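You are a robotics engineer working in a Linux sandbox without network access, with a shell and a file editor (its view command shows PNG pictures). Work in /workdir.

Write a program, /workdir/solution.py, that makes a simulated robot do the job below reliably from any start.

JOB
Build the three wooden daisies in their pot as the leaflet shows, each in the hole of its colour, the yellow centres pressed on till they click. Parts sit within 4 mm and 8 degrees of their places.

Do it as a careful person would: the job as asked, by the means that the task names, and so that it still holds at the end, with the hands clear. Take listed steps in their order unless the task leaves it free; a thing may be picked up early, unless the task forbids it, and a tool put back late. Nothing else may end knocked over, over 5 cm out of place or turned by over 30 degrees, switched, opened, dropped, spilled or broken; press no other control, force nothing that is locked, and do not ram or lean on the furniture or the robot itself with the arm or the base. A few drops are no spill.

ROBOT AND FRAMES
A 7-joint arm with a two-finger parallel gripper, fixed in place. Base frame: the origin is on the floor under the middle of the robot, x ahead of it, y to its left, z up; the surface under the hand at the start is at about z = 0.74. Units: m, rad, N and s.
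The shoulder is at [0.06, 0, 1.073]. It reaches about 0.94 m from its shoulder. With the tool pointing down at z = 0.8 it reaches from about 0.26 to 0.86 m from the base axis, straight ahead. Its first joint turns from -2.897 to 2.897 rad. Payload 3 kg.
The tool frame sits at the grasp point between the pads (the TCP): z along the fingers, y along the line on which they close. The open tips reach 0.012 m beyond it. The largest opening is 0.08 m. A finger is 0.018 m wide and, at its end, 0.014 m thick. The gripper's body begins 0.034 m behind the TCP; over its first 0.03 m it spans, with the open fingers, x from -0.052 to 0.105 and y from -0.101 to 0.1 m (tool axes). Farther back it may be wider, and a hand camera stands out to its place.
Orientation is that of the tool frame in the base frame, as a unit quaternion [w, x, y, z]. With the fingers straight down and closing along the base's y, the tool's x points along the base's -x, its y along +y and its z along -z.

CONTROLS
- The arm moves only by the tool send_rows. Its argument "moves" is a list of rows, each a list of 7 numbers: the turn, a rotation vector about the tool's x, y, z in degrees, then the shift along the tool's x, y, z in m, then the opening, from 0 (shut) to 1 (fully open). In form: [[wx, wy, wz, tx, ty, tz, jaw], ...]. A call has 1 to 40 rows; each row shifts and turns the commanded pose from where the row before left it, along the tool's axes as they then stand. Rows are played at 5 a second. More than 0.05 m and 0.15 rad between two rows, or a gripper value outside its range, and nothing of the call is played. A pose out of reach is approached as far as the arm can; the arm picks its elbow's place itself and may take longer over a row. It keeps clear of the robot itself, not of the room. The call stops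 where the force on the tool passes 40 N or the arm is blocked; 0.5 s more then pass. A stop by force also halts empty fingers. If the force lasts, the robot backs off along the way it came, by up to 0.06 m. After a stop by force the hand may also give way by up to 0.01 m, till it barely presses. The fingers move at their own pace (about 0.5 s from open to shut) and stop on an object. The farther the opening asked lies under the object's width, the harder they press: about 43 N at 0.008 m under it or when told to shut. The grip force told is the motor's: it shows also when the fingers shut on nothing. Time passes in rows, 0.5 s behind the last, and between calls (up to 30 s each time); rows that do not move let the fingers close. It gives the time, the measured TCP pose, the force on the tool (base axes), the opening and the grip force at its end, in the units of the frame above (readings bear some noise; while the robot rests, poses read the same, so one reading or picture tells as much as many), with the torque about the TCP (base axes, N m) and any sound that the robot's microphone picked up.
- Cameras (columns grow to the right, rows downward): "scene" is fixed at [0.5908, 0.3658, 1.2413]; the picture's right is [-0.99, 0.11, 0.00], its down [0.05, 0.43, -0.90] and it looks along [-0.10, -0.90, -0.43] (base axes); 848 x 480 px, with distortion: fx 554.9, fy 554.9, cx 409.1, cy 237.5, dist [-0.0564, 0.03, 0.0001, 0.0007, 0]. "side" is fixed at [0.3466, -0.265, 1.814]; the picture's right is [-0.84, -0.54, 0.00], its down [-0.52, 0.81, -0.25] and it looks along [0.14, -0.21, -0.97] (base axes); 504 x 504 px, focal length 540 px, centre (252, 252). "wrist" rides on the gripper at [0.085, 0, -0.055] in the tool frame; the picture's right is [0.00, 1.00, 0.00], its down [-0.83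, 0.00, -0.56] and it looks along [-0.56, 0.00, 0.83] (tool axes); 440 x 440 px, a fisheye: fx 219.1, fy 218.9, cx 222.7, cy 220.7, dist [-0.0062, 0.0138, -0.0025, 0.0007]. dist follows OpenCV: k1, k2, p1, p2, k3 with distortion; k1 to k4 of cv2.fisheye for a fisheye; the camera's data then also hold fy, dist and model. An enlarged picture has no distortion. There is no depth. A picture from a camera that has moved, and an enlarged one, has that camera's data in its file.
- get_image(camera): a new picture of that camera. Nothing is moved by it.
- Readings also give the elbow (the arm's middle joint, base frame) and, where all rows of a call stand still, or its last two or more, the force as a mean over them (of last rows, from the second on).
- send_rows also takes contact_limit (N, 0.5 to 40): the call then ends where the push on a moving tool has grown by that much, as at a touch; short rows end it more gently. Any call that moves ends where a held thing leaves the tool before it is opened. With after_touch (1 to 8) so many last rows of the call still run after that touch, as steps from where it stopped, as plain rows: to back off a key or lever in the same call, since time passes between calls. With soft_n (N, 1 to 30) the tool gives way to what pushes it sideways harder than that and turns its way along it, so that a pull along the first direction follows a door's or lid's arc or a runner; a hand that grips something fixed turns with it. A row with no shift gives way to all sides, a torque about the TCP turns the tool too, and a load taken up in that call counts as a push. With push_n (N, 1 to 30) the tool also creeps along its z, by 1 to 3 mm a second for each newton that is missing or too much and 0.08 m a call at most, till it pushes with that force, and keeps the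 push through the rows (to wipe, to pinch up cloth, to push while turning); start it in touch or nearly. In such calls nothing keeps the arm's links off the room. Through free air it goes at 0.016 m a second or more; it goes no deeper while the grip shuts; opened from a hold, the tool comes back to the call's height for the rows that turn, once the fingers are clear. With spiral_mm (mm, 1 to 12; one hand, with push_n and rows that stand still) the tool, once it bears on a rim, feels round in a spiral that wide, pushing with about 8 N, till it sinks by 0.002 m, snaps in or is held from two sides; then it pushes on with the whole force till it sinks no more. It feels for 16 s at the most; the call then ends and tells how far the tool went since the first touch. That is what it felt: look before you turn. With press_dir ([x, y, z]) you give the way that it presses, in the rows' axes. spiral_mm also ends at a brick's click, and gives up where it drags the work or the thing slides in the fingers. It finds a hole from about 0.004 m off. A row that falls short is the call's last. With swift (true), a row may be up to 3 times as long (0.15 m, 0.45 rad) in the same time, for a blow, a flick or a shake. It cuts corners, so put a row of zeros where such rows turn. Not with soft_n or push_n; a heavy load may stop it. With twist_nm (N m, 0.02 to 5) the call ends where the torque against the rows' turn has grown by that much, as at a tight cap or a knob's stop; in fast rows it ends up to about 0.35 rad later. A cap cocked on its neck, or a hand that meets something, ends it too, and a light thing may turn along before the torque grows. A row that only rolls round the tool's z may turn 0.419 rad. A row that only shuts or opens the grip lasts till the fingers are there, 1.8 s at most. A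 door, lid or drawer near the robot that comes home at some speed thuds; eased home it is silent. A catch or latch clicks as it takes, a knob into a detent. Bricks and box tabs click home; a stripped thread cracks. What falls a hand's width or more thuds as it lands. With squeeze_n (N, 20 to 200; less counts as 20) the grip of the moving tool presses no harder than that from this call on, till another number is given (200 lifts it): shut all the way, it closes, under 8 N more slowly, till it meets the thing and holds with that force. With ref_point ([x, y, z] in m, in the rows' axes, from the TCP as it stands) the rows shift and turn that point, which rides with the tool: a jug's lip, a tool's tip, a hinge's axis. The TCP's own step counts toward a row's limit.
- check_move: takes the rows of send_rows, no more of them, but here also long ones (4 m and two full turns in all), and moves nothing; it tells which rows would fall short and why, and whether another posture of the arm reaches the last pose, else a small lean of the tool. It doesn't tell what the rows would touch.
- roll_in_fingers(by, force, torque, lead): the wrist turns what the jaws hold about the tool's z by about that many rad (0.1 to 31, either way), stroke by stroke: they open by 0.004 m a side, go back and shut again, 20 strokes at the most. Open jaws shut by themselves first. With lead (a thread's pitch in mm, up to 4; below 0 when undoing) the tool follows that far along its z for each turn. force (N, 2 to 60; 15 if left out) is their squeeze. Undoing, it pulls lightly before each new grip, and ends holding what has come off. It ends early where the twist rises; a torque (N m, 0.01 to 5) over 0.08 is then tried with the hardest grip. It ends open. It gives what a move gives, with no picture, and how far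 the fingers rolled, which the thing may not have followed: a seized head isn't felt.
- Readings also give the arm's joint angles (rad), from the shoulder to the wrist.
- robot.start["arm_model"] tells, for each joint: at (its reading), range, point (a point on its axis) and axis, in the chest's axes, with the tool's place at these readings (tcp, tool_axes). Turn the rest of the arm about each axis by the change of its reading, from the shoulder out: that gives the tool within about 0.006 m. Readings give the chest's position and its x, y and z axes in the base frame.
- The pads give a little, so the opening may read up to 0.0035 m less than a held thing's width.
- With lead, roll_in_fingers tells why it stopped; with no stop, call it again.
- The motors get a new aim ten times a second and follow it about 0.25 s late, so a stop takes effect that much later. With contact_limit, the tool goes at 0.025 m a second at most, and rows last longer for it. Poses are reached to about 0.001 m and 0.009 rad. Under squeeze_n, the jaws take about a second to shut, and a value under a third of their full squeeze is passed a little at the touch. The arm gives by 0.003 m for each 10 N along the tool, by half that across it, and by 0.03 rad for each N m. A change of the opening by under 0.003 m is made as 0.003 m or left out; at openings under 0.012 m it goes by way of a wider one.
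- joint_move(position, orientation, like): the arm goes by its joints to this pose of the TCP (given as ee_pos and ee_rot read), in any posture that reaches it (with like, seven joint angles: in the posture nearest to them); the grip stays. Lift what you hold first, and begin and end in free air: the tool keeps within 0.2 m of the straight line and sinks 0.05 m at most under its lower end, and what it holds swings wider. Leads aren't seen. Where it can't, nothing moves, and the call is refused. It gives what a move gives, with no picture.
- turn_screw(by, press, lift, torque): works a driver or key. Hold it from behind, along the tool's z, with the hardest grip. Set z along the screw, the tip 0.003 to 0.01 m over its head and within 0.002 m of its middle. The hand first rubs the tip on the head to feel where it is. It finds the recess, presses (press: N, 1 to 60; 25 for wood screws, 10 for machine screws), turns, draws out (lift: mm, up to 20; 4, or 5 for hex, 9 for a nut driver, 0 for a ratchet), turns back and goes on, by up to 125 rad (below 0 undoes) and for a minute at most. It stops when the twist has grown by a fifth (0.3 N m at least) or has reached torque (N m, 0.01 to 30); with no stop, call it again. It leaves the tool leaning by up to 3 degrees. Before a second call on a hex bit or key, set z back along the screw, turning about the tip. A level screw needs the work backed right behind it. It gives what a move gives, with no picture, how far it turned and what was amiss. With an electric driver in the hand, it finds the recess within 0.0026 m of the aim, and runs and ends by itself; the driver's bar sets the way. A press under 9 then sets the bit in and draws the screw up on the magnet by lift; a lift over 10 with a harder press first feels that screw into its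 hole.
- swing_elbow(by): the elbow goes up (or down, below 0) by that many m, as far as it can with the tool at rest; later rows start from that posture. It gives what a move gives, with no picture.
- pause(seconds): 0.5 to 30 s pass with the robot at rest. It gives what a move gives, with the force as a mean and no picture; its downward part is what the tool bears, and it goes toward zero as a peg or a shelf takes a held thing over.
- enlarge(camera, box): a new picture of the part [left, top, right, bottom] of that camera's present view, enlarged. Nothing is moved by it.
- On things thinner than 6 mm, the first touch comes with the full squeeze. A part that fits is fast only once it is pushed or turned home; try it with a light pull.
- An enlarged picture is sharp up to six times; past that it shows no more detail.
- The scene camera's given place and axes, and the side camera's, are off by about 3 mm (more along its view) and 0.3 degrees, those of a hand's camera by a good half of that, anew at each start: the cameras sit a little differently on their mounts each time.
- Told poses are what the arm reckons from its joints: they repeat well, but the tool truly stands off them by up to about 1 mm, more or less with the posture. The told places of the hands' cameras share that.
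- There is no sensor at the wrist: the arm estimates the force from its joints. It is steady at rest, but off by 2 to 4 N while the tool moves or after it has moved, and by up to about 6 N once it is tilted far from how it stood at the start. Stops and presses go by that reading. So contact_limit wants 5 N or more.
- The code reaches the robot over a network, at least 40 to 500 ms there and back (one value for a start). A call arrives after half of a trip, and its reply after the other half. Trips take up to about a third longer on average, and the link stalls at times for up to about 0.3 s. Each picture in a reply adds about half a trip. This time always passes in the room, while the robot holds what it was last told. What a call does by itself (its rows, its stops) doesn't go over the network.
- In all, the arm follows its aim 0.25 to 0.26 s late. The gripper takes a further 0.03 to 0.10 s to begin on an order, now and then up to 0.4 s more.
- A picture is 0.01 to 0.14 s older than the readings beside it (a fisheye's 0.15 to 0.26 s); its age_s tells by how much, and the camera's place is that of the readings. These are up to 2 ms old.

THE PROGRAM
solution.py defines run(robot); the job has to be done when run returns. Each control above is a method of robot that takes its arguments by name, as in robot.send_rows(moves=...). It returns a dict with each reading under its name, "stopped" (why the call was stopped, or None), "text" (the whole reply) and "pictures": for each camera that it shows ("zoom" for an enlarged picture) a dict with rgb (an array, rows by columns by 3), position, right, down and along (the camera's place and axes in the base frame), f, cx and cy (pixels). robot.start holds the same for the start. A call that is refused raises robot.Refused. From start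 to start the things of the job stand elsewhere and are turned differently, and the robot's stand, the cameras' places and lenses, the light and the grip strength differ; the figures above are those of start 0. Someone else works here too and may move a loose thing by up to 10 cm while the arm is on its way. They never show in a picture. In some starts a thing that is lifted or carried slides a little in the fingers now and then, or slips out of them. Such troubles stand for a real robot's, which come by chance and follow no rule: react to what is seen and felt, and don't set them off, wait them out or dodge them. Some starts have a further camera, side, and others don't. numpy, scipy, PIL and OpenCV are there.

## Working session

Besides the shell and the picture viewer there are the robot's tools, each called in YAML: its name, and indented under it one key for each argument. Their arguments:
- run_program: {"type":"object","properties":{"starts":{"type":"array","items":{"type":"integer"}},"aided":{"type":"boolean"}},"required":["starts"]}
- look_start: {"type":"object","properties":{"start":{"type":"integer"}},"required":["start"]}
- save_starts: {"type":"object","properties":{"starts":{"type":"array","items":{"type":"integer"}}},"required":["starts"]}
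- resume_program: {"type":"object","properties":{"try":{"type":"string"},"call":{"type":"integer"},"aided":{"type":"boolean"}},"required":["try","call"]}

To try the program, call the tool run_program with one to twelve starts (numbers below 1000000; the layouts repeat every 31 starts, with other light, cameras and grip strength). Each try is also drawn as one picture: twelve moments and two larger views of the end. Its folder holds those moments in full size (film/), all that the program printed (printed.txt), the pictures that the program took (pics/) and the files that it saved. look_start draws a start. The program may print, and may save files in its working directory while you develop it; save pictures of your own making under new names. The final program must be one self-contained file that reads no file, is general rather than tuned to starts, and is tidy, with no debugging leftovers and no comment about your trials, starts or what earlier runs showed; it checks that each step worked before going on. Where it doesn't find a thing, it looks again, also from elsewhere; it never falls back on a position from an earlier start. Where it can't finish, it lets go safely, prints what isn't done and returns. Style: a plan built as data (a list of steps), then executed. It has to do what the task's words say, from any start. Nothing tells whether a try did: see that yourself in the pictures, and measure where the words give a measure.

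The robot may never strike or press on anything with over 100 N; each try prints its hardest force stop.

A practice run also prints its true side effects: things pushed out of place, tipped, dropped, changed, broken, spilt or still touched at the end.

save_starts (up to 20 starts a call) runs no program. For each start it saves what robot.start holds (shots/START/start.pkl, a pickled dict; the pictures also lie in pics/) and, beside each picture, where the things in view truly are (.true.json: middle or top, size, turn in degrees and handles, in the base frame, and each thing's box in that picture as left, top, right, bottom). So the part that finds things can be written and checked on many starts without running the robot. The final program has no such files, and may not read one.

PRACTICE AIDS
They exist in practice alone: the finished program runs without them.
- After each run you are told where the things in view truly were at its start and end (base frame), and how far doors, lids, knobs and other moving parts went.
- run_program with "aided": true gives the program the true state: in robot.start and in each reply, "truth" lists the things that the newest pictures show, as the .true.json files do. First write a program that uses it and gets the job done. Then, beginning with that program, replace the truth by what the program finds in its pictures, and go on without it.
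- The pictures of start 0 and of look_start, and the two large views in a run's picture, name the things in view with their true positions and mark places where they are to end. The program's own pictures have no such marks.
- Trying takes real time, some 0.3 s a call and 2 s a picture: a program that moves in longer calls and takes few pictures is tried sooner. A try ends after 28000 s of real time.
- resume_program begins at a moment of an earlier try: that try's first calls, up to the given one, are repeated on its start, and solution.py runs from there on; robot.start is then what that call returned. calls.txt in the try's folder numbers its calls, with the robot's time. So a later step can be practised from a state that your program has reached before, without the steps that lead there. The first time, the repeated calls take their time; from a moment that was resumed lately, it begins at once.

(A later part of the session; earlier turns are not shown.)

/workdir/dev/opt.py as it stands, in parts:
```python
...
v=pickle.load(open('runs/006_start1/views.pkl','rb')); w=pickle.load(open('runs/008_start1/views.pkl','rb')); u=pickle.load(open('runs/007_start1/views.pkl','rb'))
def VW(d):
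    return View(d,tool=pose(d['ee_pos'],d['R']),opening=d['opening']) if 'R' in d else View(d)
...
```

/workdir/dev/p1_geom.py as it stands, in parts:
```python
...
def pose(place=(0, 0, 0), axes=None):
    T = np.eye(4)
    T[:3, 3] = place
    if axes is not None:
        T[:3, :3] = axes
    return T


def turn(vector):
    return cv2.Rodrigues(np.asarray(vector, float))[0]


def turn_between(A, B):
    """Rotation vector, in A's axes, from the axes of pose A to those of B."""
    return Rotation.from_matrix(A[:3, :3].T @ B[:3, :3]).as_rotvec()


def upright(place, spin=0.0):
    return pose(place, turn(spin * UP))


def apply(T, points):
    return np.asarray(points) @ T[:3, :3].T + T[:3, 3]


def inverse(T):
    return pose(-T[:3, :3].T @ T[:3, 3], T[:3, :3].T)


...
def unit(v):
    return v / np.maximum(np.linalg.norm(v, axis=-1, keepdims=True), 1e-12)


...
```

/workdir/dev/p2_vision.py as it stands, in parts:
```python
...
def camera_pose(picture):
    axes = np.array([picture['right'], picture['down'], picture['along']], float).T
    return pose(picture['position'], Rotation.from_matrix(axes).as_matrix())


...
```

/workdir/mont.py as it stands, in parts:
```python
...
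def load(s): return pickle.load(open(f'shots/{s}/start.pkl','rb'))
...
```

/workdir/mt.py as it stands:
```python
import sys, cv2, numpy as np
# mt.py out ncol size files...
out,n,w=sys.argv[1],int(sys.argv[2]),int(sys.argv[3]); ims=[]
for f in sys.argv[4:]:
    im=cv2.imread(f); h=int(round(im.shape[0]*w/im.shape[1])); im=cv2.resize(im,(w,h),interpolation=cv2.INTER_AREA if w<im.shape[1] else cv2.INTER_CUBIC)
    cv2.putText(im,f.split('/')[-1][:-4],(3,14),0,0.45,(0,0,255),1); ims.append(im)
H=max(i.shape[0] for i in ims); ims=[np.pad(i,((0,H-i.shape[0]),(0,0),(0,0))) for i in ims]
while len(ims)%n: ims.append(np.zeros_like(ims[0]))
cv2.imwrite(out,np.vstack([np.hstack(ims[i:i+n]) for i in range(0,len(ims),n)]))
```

run_program:
  starts: [1]
  aided: true

```text
start 1: the program ran to its end; ended at 88 s after 78 calls; force stops 0; side effects: none; picture: runs/010_start1/film.png
truly, at the start (base frame, m): short stem middle [0.8, 0.22, 0.804], turned -90.0 degrees; leaf sleeve middle [0.799, 0.064, 0.762], turned -68.0 degrees; large blue bloom middle [0.82, -0.136, 0.756], turned -32.0 degrees; medium stem middle [0.8, 0.29, 0.818], turned -90.0 degrees; leaf sleeve middle [0.759, 0.287, 0.762], turned -100.0 degrees; large pink bloom middle [0.7, -0.297, 0.756], turned 173.0 degrees; small white bloom middle [0.685, -0.09, 0.759], turned -90.0 degrees; long stem middle [0.8, 0.36, 0.833], turned -90.0 degrees; leaf sleeve middle [0.691, 0.325, 0.762], turned -105.0 degrees; large white bloom middle [0.818, -0.292, 0.756], turned 85.0 degrees; small pink bloom middle [0.685, -0.175, 0.759], turned -90.0 degrees; daisy centre middle [0.59, 0.22, 0.756], turned -90.0 degrees; daisy centre middle [0.599, 0.309, 0.756], turned -153.0 degrees;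 daisy centre middle [0.488, 0.351, 0.749], turned -92.0 degrees; daisy pot middle [0.68, 0.07, 0.777], turned -90.0 degrees; daisy work board middle [0.7, 0.07, 0.756], turned -90.0 degrees
truly, at the end (base frame, m): short stem middle [0.8, 0.22, 0.804], turned -90.0 degrees; leaf sleeve middle [0.799, 0.064, 0.762], turned -68.0 degrees; large blue bloom middle [0.82, -0.136, 0.756], turned -32.0 degrees; medium stem middle [0.8, 0.29, 0.818], turned -90.0 degrees; leaf sleeve middle [0.759, 0.287, 0.762], turned -100.0 degrees; large pink bloom middle [0.7, -0.297, 0.756], turned 173.0 degrees; small white bloom middle [0.685, -0.09, 0.759], turned -90.0 degrees; long stem middle [0.8, 0.36, 0.833], turned -90.0 degrees; leaf sleeve middle [0.691, 0.325, 0.762], turned -105.0 degrees; large white bloom middle [0.818, -0.292, 0.756], turned 85.0 degrees; small pink bloom middle [0.685, -0.175, 0.759], turned -90.0 degrees; daisy centre middle [0.59, 0.22, 0.756], turned -90.0 degrees; daisy centre middle [0.599, 0.309, 0.756], turned -153.0 degrees; daisy centre middle [0.488, 0.351, 0.749], turned -92.0 degrees; daisy pot middle [0.68, 0.07, 0.777], turned -90.0 degrees; daisy work board middle [0.7, 0.07, 0.756], turned -90.0 degrees
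truly, parts that move: light switch rocker turns from -7 (shut) to 7 (open) degrees: 7 at the start, 7 to 7 on the way, 7 at the end
[0.5  0.   1.05] 0 0 [-0.02 -0.3   0.02  2.45  0.    0.99 -0.  ]
[0.5  0.   0.92] 0 -34 [-0.01  0.25  0.02  2.13 -0.    1.36  0.  ]
[0.45 0.25 0.9 ] 0 -45 [0.23 0.43 0.22 1.97 0.23 1.48 0.36]
[0.45 0.25 0.9 ] 90 -45 [ 0.42  0.35  0.38  2.11 -0.65  1.4  -0.41]
[0.45 0.25 0.9 ] 180 -45 [ 0.29  0.02  0.3   2.61 -1.97  0.44 -0.69]
[0.6  0.3  0.97] 190 -20 [-0.03  0.26  0.54  2.16 -0.52  0.48 -2.41]
[0.82 0.42 0.95] 205 -45 [ 0.22  0.98  0.37  1.21 -0.89  0.27 -2.5 ]
[0.82 0.42 0.95] 175 -45 [ 0.5   0.96  0.07  1.1  -0.93  0.59 -1.87]
[0.6  0.3  0.95] 175 -45 [ 0.64  0.26 -0.14  2.18 -1.51  0.38 -1.16]
[0.6  0.2  0.98] 120 0 [ 0.35  0.18  0.    2.08  0.    0.88 -1.74]
[0.6  0.1  0.98] 0 20 [ 0.33  0.01 -0.15  2.43 -0.17  0.35  0.34]
[0.6  0.1  0.98] -60 45 [ 1.2   0.18 -0.86  2.26 -0.91  0.85  2.06]
[0.6 0.1 1. ] -60 -30 [ 0.67  0.27 -0.68  1.96  0.64  1.32  0.75]
[0.6 0.1 1. ] 90 -80 [ 0.84  0.55 -0.34  1.82 -0.94  1.71 -0.76]
[0.6 0.1 1. ] 0 0 [ 0.58  0.09 -0.4   2.16  0.04  0.89  0.16]
```

```bash
cd /workdir; cat > /tmp/t7.py <<'E'
for f in ('p1_geom','p2_vision','vis'): exec(open(f'/workdir/dev/{f}.py').read())
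st=pickle.load(open('shots/1/start.pkl','rb')); log=pickle.load(open('runs/010_start1/q.pkl','rb'))
m=st['arm_model']; chest=pose(st['chest position']); at=np.array(m['at']); P=apply(chest,m['point']); Ax=unit(np.array(m['axis'])); T0=chest@pose(m['tcp'],Rotation.from_matrix(np.array(m['tool_axes']).T).as_matrix())
def frames(q):
    T=np.eye(4); out=[]
    for p,a,d in zip(P,Ax,q-at):
        R=turn(a*d); T=T@pose(p-R@p,R); out.append(T)
    return np.array(out)
def solve(tool,q,W,pull,home):
    for _ in range(3):
        F=frames(q); T=F[-1]@T0
        ax=np.einsum('nij,nj->ni',F[:,:3,:3],Ax); pt=np.einsum('nij,nj->ni',F[:,:3,:3],P)+F[:,:3,3]
        J=np.vstack([np.cross(ax,T[:3,3]-pt).T,ax.T]); e=np.r_[tool[:3,3]-T[:3,3],T[:3,:3]@turn_between(T,tool)]
        Ji=(W[:,None]*J.T)@np.linalg.inv((J*W)@J.T+1e-6*np.eye(6))
        q=q+Ji@e+(np.eye(7)-Ji@J)@(pull*(home-q))
    return q
for p,R,q in log[:3]: print((frames(np.array(q))[-1]@T0)[:3,3]-p)
def run(W,pull,home,show=False,K=1):
    err=[]
    for i in range(0,len(log)-K,K):
      q=np.array(log[i][2])
      for j in range(i,i+K):
        A,B=pose(*log[j][:2]),pose(*log[j+1][:2]); w=turn_between(A,B)
        for f in (.25,.5,.75,1): q=solve(pose(A[:3,3]+(B[:3,3]-A[:3,3])*f,A[:3,:3]@turn(w*f)),q,W,pull,home)
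      err.append(q[2]-log[i+K][2][2])
      if show: print(np.array(log[i+K][2]),q-log[i+K][2])
    return np.sqrt(np.mean(np.square(err)))
print(run(np.ones(7),0,at,True,4))
for pull in (0,.002,.005,.01,.02): print(pull,run(np.ones(7),pull,at,K=4),run(np.ones(7),pull*np.array([0,0,1,0,0,0,0]),0*at,K=4))
E
python3 /tmp/t7.py; cd runs/010_start1; python3 ../../mt.py /tmp/a.png 2 880 f1.png f-1.png g1.png g-1.png
```

```text
[-0.     -0.0006  0.0003]
[0.     0.0003 0.0008]
[-0.      0.0003  0.0003]
[-0.016 -0.131  0.014  2.361  0.003  1.11  -0.003] [-0.0004 -0.0002  0.0015  0.0013 -0.001  -0.0011  0.0006]
[0.15  0.333 0.161 2.07  0.152 1.438 0.243] [-0.001   0.0015  0.0001 -0.0015 -0.      0.0004  0.0003]
[ 0.349  0.476  0.298  1.888 -0.215  1.587 -0.023] [-0.0012  0.0026  0.0021  0.0001 -0.0013  0.0002  0.0004]
[ 0.419  0.286  0.394  2.227 -0.791  1.278 -0.522] [-0.004   0.0007  0.0044 -0.0001 -0.0002 -0.0004  0.0008]
[ 0.33   0.033  0.342  2.601 -1.614  0.62  -0.761] [-0.0005  0.0026  0.0011 -0.0013 -0.0004  0.0023  0.0033]
[ 0.04   0.169  0.443  2.332 -0.803  0.305 -2.077] [ 0.0983 -0.0067 -0.0976  0.003   0.0344 -0.0088 -0.0218]
[ 0.134  0.574  0.387  1.772 -0.829  0.361 -2.327] [ 0.003   0.0003 -0.0033  0.0003  0.0028 -0.0003  0.0012]
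[ 0.309  0.956  0.253  1.199 -0.92   0.318 -2.286] [ 0.0016  0.0014 -0.0036 -0.0016  0.0044 -0.003  -0.003 ]
[ 0.515  0.798  0.017  1.372 -1.023  0.504 -1.726] [-0.0012  0.0012  0.0015 -0.0015 -0.0011  0.0004  0.0009]
[ 0.627  0.353 -0.127  2.049 -1.417  0.377 -1.257] [ 0.0058  0.0008 -0.0072 -0.0007  0.0018 -0.0013 -0.0023]
[ 0.429  0.197  0.005  2.101 -0.264  0.798 -1.719] [ 0.015   0.0018 -0.015  -0.0011  0.0073 -0.0002 -0.0051]
[ 0.326  0.044 -0.103  2.354  0.166  0.496 -0.431] [ 0.0241 -0.0012 -0.0246  0.0007  0.0036 -0.0022 -0.0034]
[ 0.403  0.054 -0.124  2.34  -1.051  0.67   1.895] [ 0.0155 -0.0011 -0.0158  0.0013  0.0037  0.0009 -0.0016]
[ 0.829  0.168 -0.717  2.096  0.34   1.025  0.967] [-0.601  -0.0401  0.6213  0.007  -0.1092 -0.0253  0.0778]
[ 0.466  0.7   -0.49   1.319  0.349  2.053  0.024] [ 0.0049 -0.0002 -0.0091  0.0019  0.0035 -0.0015 -0.004 ]
[ 0.763  0.667 -0.354  1.564 -0.672  1.892 -0.757] [-0.0035 -0.0005  0.0021 -0.0021 -0.0005  0.0003  0.0008]
[ 0.586  0.478 -0.34   1.616 -0.194  1.677 -0.508] [ 0.0147  0.004  -0.0186 -0.0007  0.0068 -0.0007 -0.0062]
0.1528369363794453
0 0.1528369363794453 0.1528369363794453
0.002 0.15718105174777744 0.15463055184960697
0.005 0.16830810854014594 0.15888246758462354
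0.01 0.19102413469172785 0.16886348645420068
0.02 0.2307841012344516 0.19344061373151297
```

View /tmp/a.png

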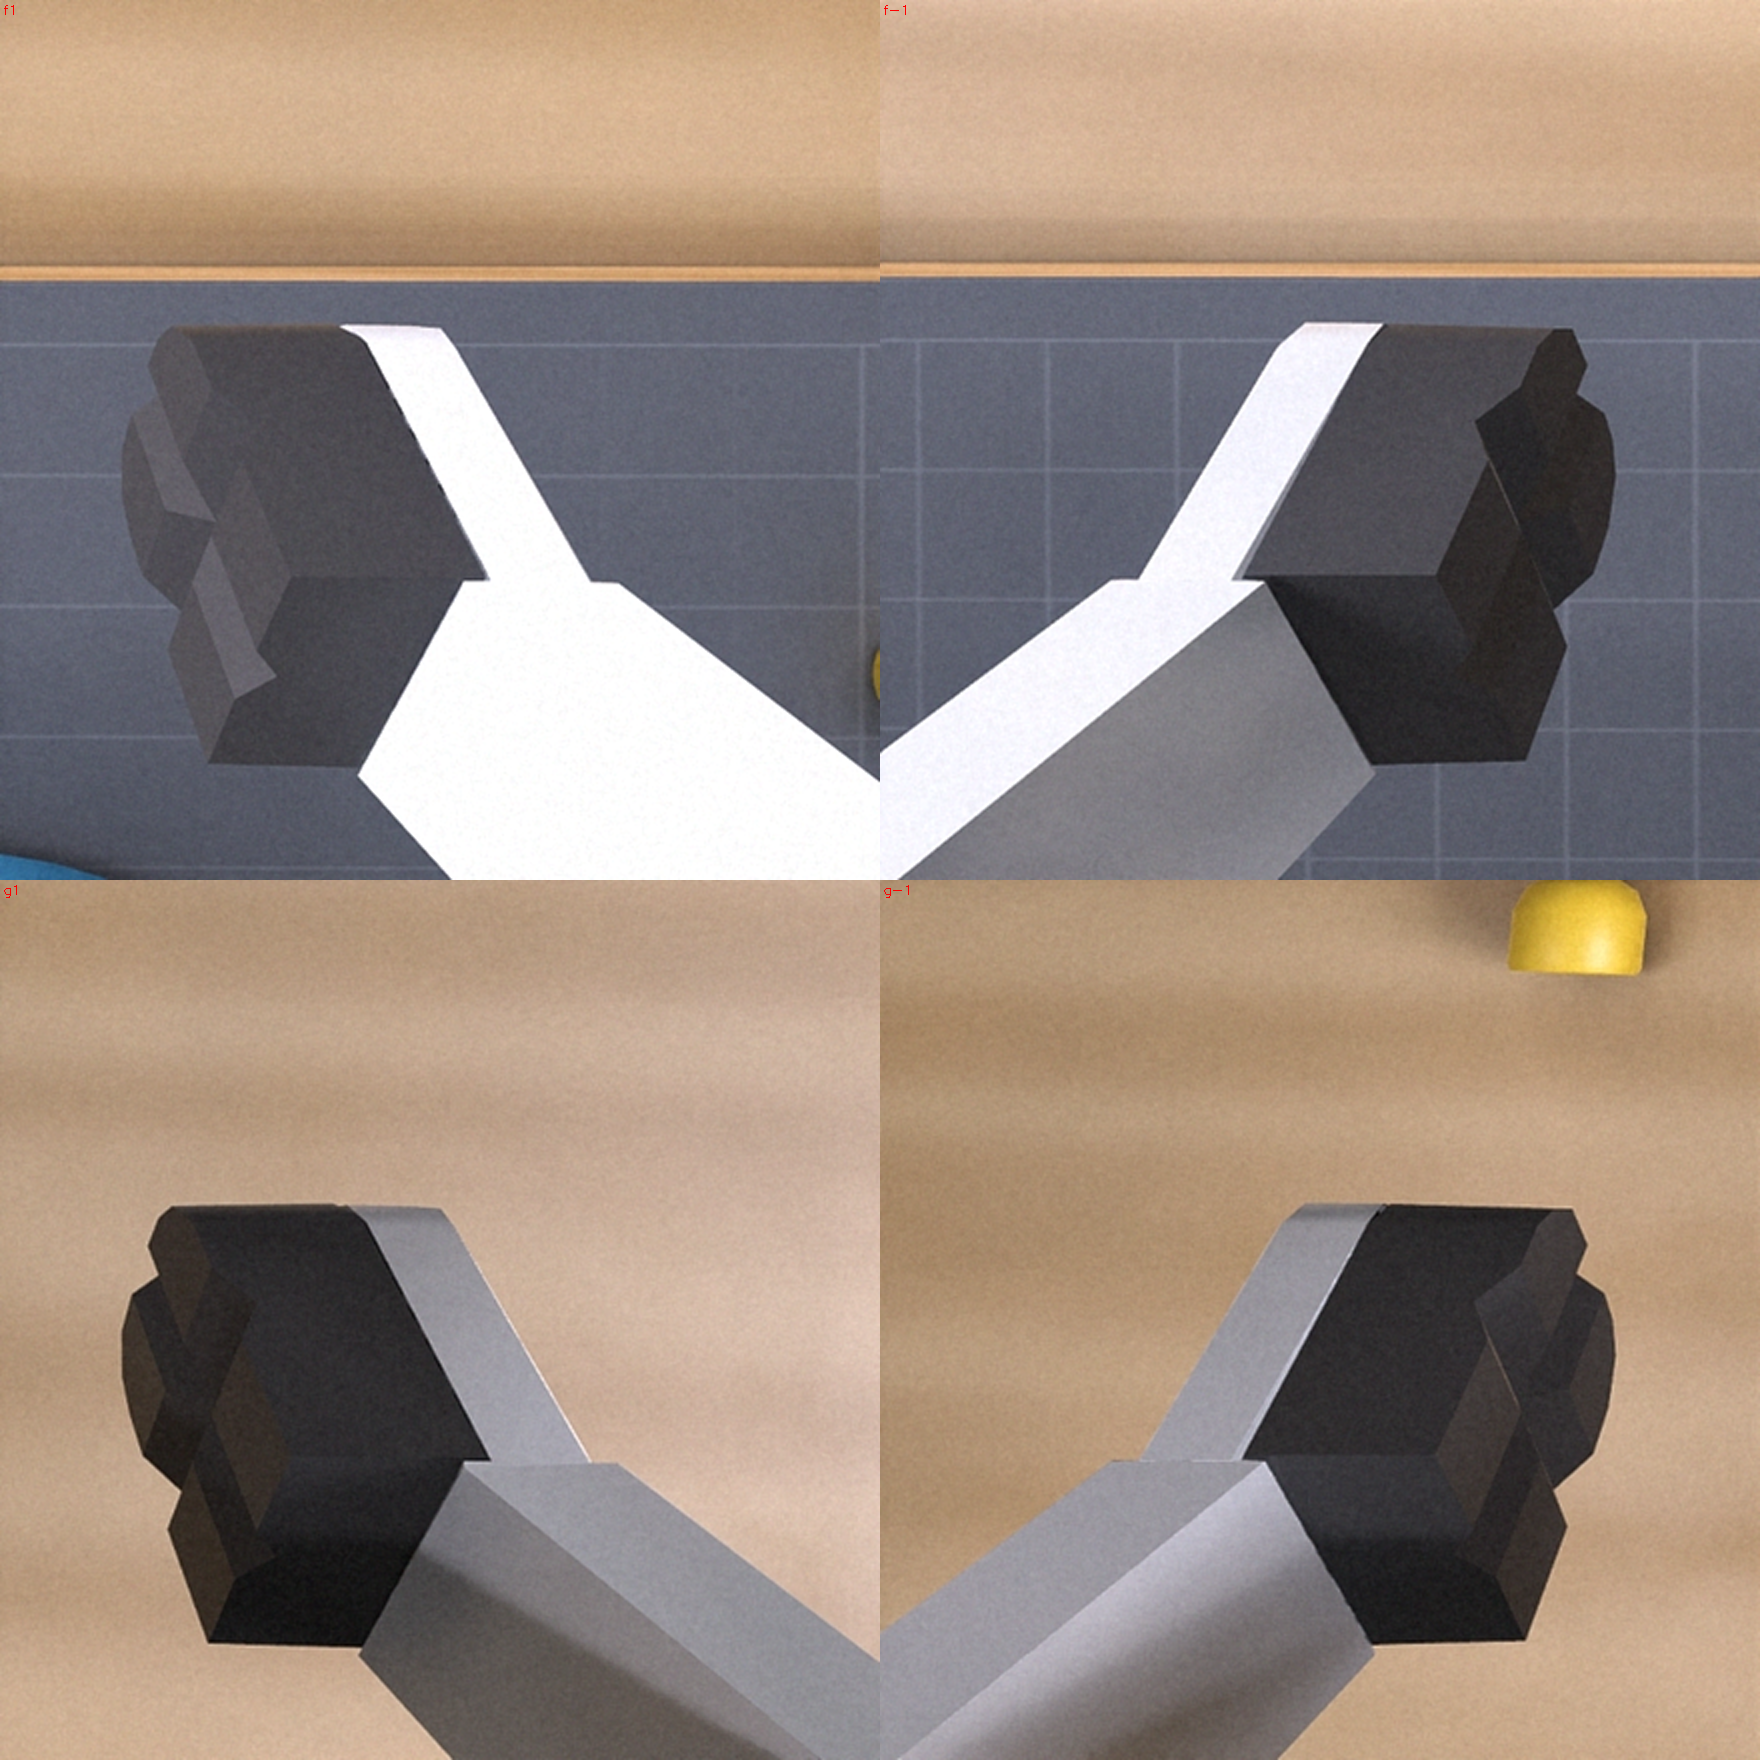

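```bash
cd /workdir; cat > /tmp/t8.py <<'E'
exec(open('dev/opt.py').read())
st=pickle.load(open('shots/1/start.pkl','rb'))
q=st['ee_rot']; T0=pose(st['ee_pos'],Rotation.from_quat(q[1:]+q[:1]).as_matrix()); mount=inverse(T0)@camera_pose(st['pictures']['wrist'])
K=KINDS; pot=upright((.68,.07,.805),-90*DEG); sl=upright((.691,.325,.749),-105*DEG); lg=upright((.7,-.297,.749),173*DEG); sm=upright((.685,-.09,.755),0)
L=[(v[n],POT,pot) for n in ('pot','holew','holep','holeb')]+[(v['sleeve'],K['leaf sleeve'],sl),(v['sleeve_s'],K['leaf sleeve'],sl),(w['0_pre'],K['leaf sleeve'],sl),(w['1_pre'],K['leaf sleeve'],upright((.799,.064,.749),-68*DEG))]
L+=[(d,K['large pink bloom'],lg) for d in (v['large'],v['large_s'],w['2_pre'])]+[(d,K['small white bloom'],sm) for d in (v['small'],v['small_s'],w['3_pre'])]
L+=[(u[n+'_w'],POT,pot) for n in ('long','medium','short')]
A=[];b=[]
for d,sh,T in L:
    V=VW(d); F,s=fit(sh,T,[V],(4,4,4,.3,.3,3)); tool=V.camera@inverse(mount); R=tool[:3,:3]
    e=R.T@(F[:3,3]-T[:3,3]); r=R.T@(T[:3,3]-V.eye); print(round(s,2),e*1000,r*1000)
    S=np.array([[0,-r[2],r[1]],[r[2],0,-r[0]],[-r[1],r[0],0]]); A.append(np.hstack([-np.eye(3),S])); b.append(e)
A=np.vstack(A)/.0005;b=np.concatenate(b)/.0005
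x=np.linalg.solve(A.T@A+np.diag([1/.002**2]*3+[1/.002**2]*3),A.T@b); print(x[:3]*1000,x[3:]/DEG)
f=pickle.load(open('runs/010_start1/views.pkl','rb'))
def back(d,px,xplane):
    C=camera_pose(d); tool=C@inverse(mount); M=pose(mount[:3,3]+x[:3],turn(x[3:])@mount[:3,:3])
    r=M[:3,:3]@np.array([((px[0]+.5)/2-.5-d['cx'])/d['f'],((px[1]+.5)/2-.5-d['cy'])/d['f'],1]); t=(xplane*MM-M[0,3])/r[0]; return (M[:3,3]+t*r)*1000
for n,pts in (('f1',[(175,326),(340,324),(441,328),(368,343),(489,579),(591,581),(465,581),(292,577)]),('f-1',[(1572-880,329),(1385-880,323),(1305-880,323),(1363-880,346),(1233-880,579),(1139-880,579),(1266-880,581),(1437-880,575)])):
    print(n); [print('  ',p,back(f[n],p,8.75)) for p in pts]
for n,pts in (('f1',[(210,763),(360,767)]),('f-1',[(1527-880,759),(1374-880,765)])): [print(n,p,back(f[n],p,-8.75)) for p in pts]
E
python3 /tmp/t8.py
```

```text
0.84 [-0.3233 -0.7485 -1.2878] [-84.3915  -0.3828 124.6157]
0.93 [-0.7444 -0.8988 -2.1524] [-84.4495  -0.3827 124.6965]
0.87 [-1.1523 -2.4248 -2.712 ] [-84.5197  -0.3976 124.6485]
0.87 [-0.6014  0.4015 -2.2195] [-84.506   -0.3826 124.7791]
0.7 [-0.0002 -0.5914 -2.2585] [-118.8348    0.9682  176.2883]
0.69 [-1.0819 -0.2042 -2.6948] [-134.141    -0.7779  212.6488]
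0.65 [-0.7999 -0.7197 -1.8892] [-85.056   -2.0124 103.1428]
0.63 [-1.364  -0.7426 -1.1852] [-87.0965   0.3949 101.5738]
0.86 [-0.8517 -0.8642 -1.858 ] [-75.0367   0.5047 110.0524]
0.8 [-1.1189 -0.6595 -1.4912] [-68.2572   0.9126 110.7595]
0.75 [-1.2411 -0.7695 -1.5238] [-73.3469   0.1264  98.7682]
0.95 [-0.6368 -1.049  -1.7069] [-71.9871   1.0622 107.5304]
0.76 [-1.2457 -0.5757 -1.7457] [-69.1471   0.1684 108.7271]
0.73 [-1.5123 -0.7329 -1.4476] [-75.2047   0.6677 101.0562]
0.73 [-1.1785 -1.2266 -2.1548] [ -1.924    0.1437 166.9607]
0.76 [-1.0987 -0.462  -2.1769] [-85.9051  -0.4747 166.1006]
0.66 [-0.693  -0.8388 -2.3164] [-96.957   -0.0302 139.2789]
[0.8843 0.8994 1.9031] [0.0271 0.0145 0.0497]
f1
   (175, 326) [ 8.75   39.0807 10.119 ]
   (340, 324) [ 8.75   48.3471 10.2744]
   (441, 328) [ 8.75   53.8656 10.0073]
   (368, 343) [ 8.75   49.3598  8.9719]
   (489, 579) [ 8.75   49.2761 -5.0872]
   (591, 581) [ 8.75   54.1686 -5.1841]
   (465, 581) [ 8.75   48.0629 -5.1935]
   (292, 577) [ 8.75   39.7627 -4.9971]
f-1
   (692, 329) [  8.75   -38.6117   9.759 ]
   (505, 323) [  8.75   -49.2001  10.1557]
   (425, 323) [  8.75   -53.6682  10.1476]
   (483, 346) [  8.75   -49.7341   8.5772]
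   (353, 579) [  8.75   -49.9271  -5.2794]
   (259, 579) [  8.75   -54.479   -5.2864]
   (386, 581) [  8.75   -48.2781  -5.3813]
   (557, 575) [  8.75   -40.1309  -5.0548]
f1 (210, 763) [-8.75   39.9693 -4.9417]
f1 (360, 767) [-8.75   48.0232 -5.1439]
f-1 (647, 759) [ -8.75   -40.0896  -4.9017]
f-1 (494, 765) [ -8.75   -48.2655  -5.2339]
```

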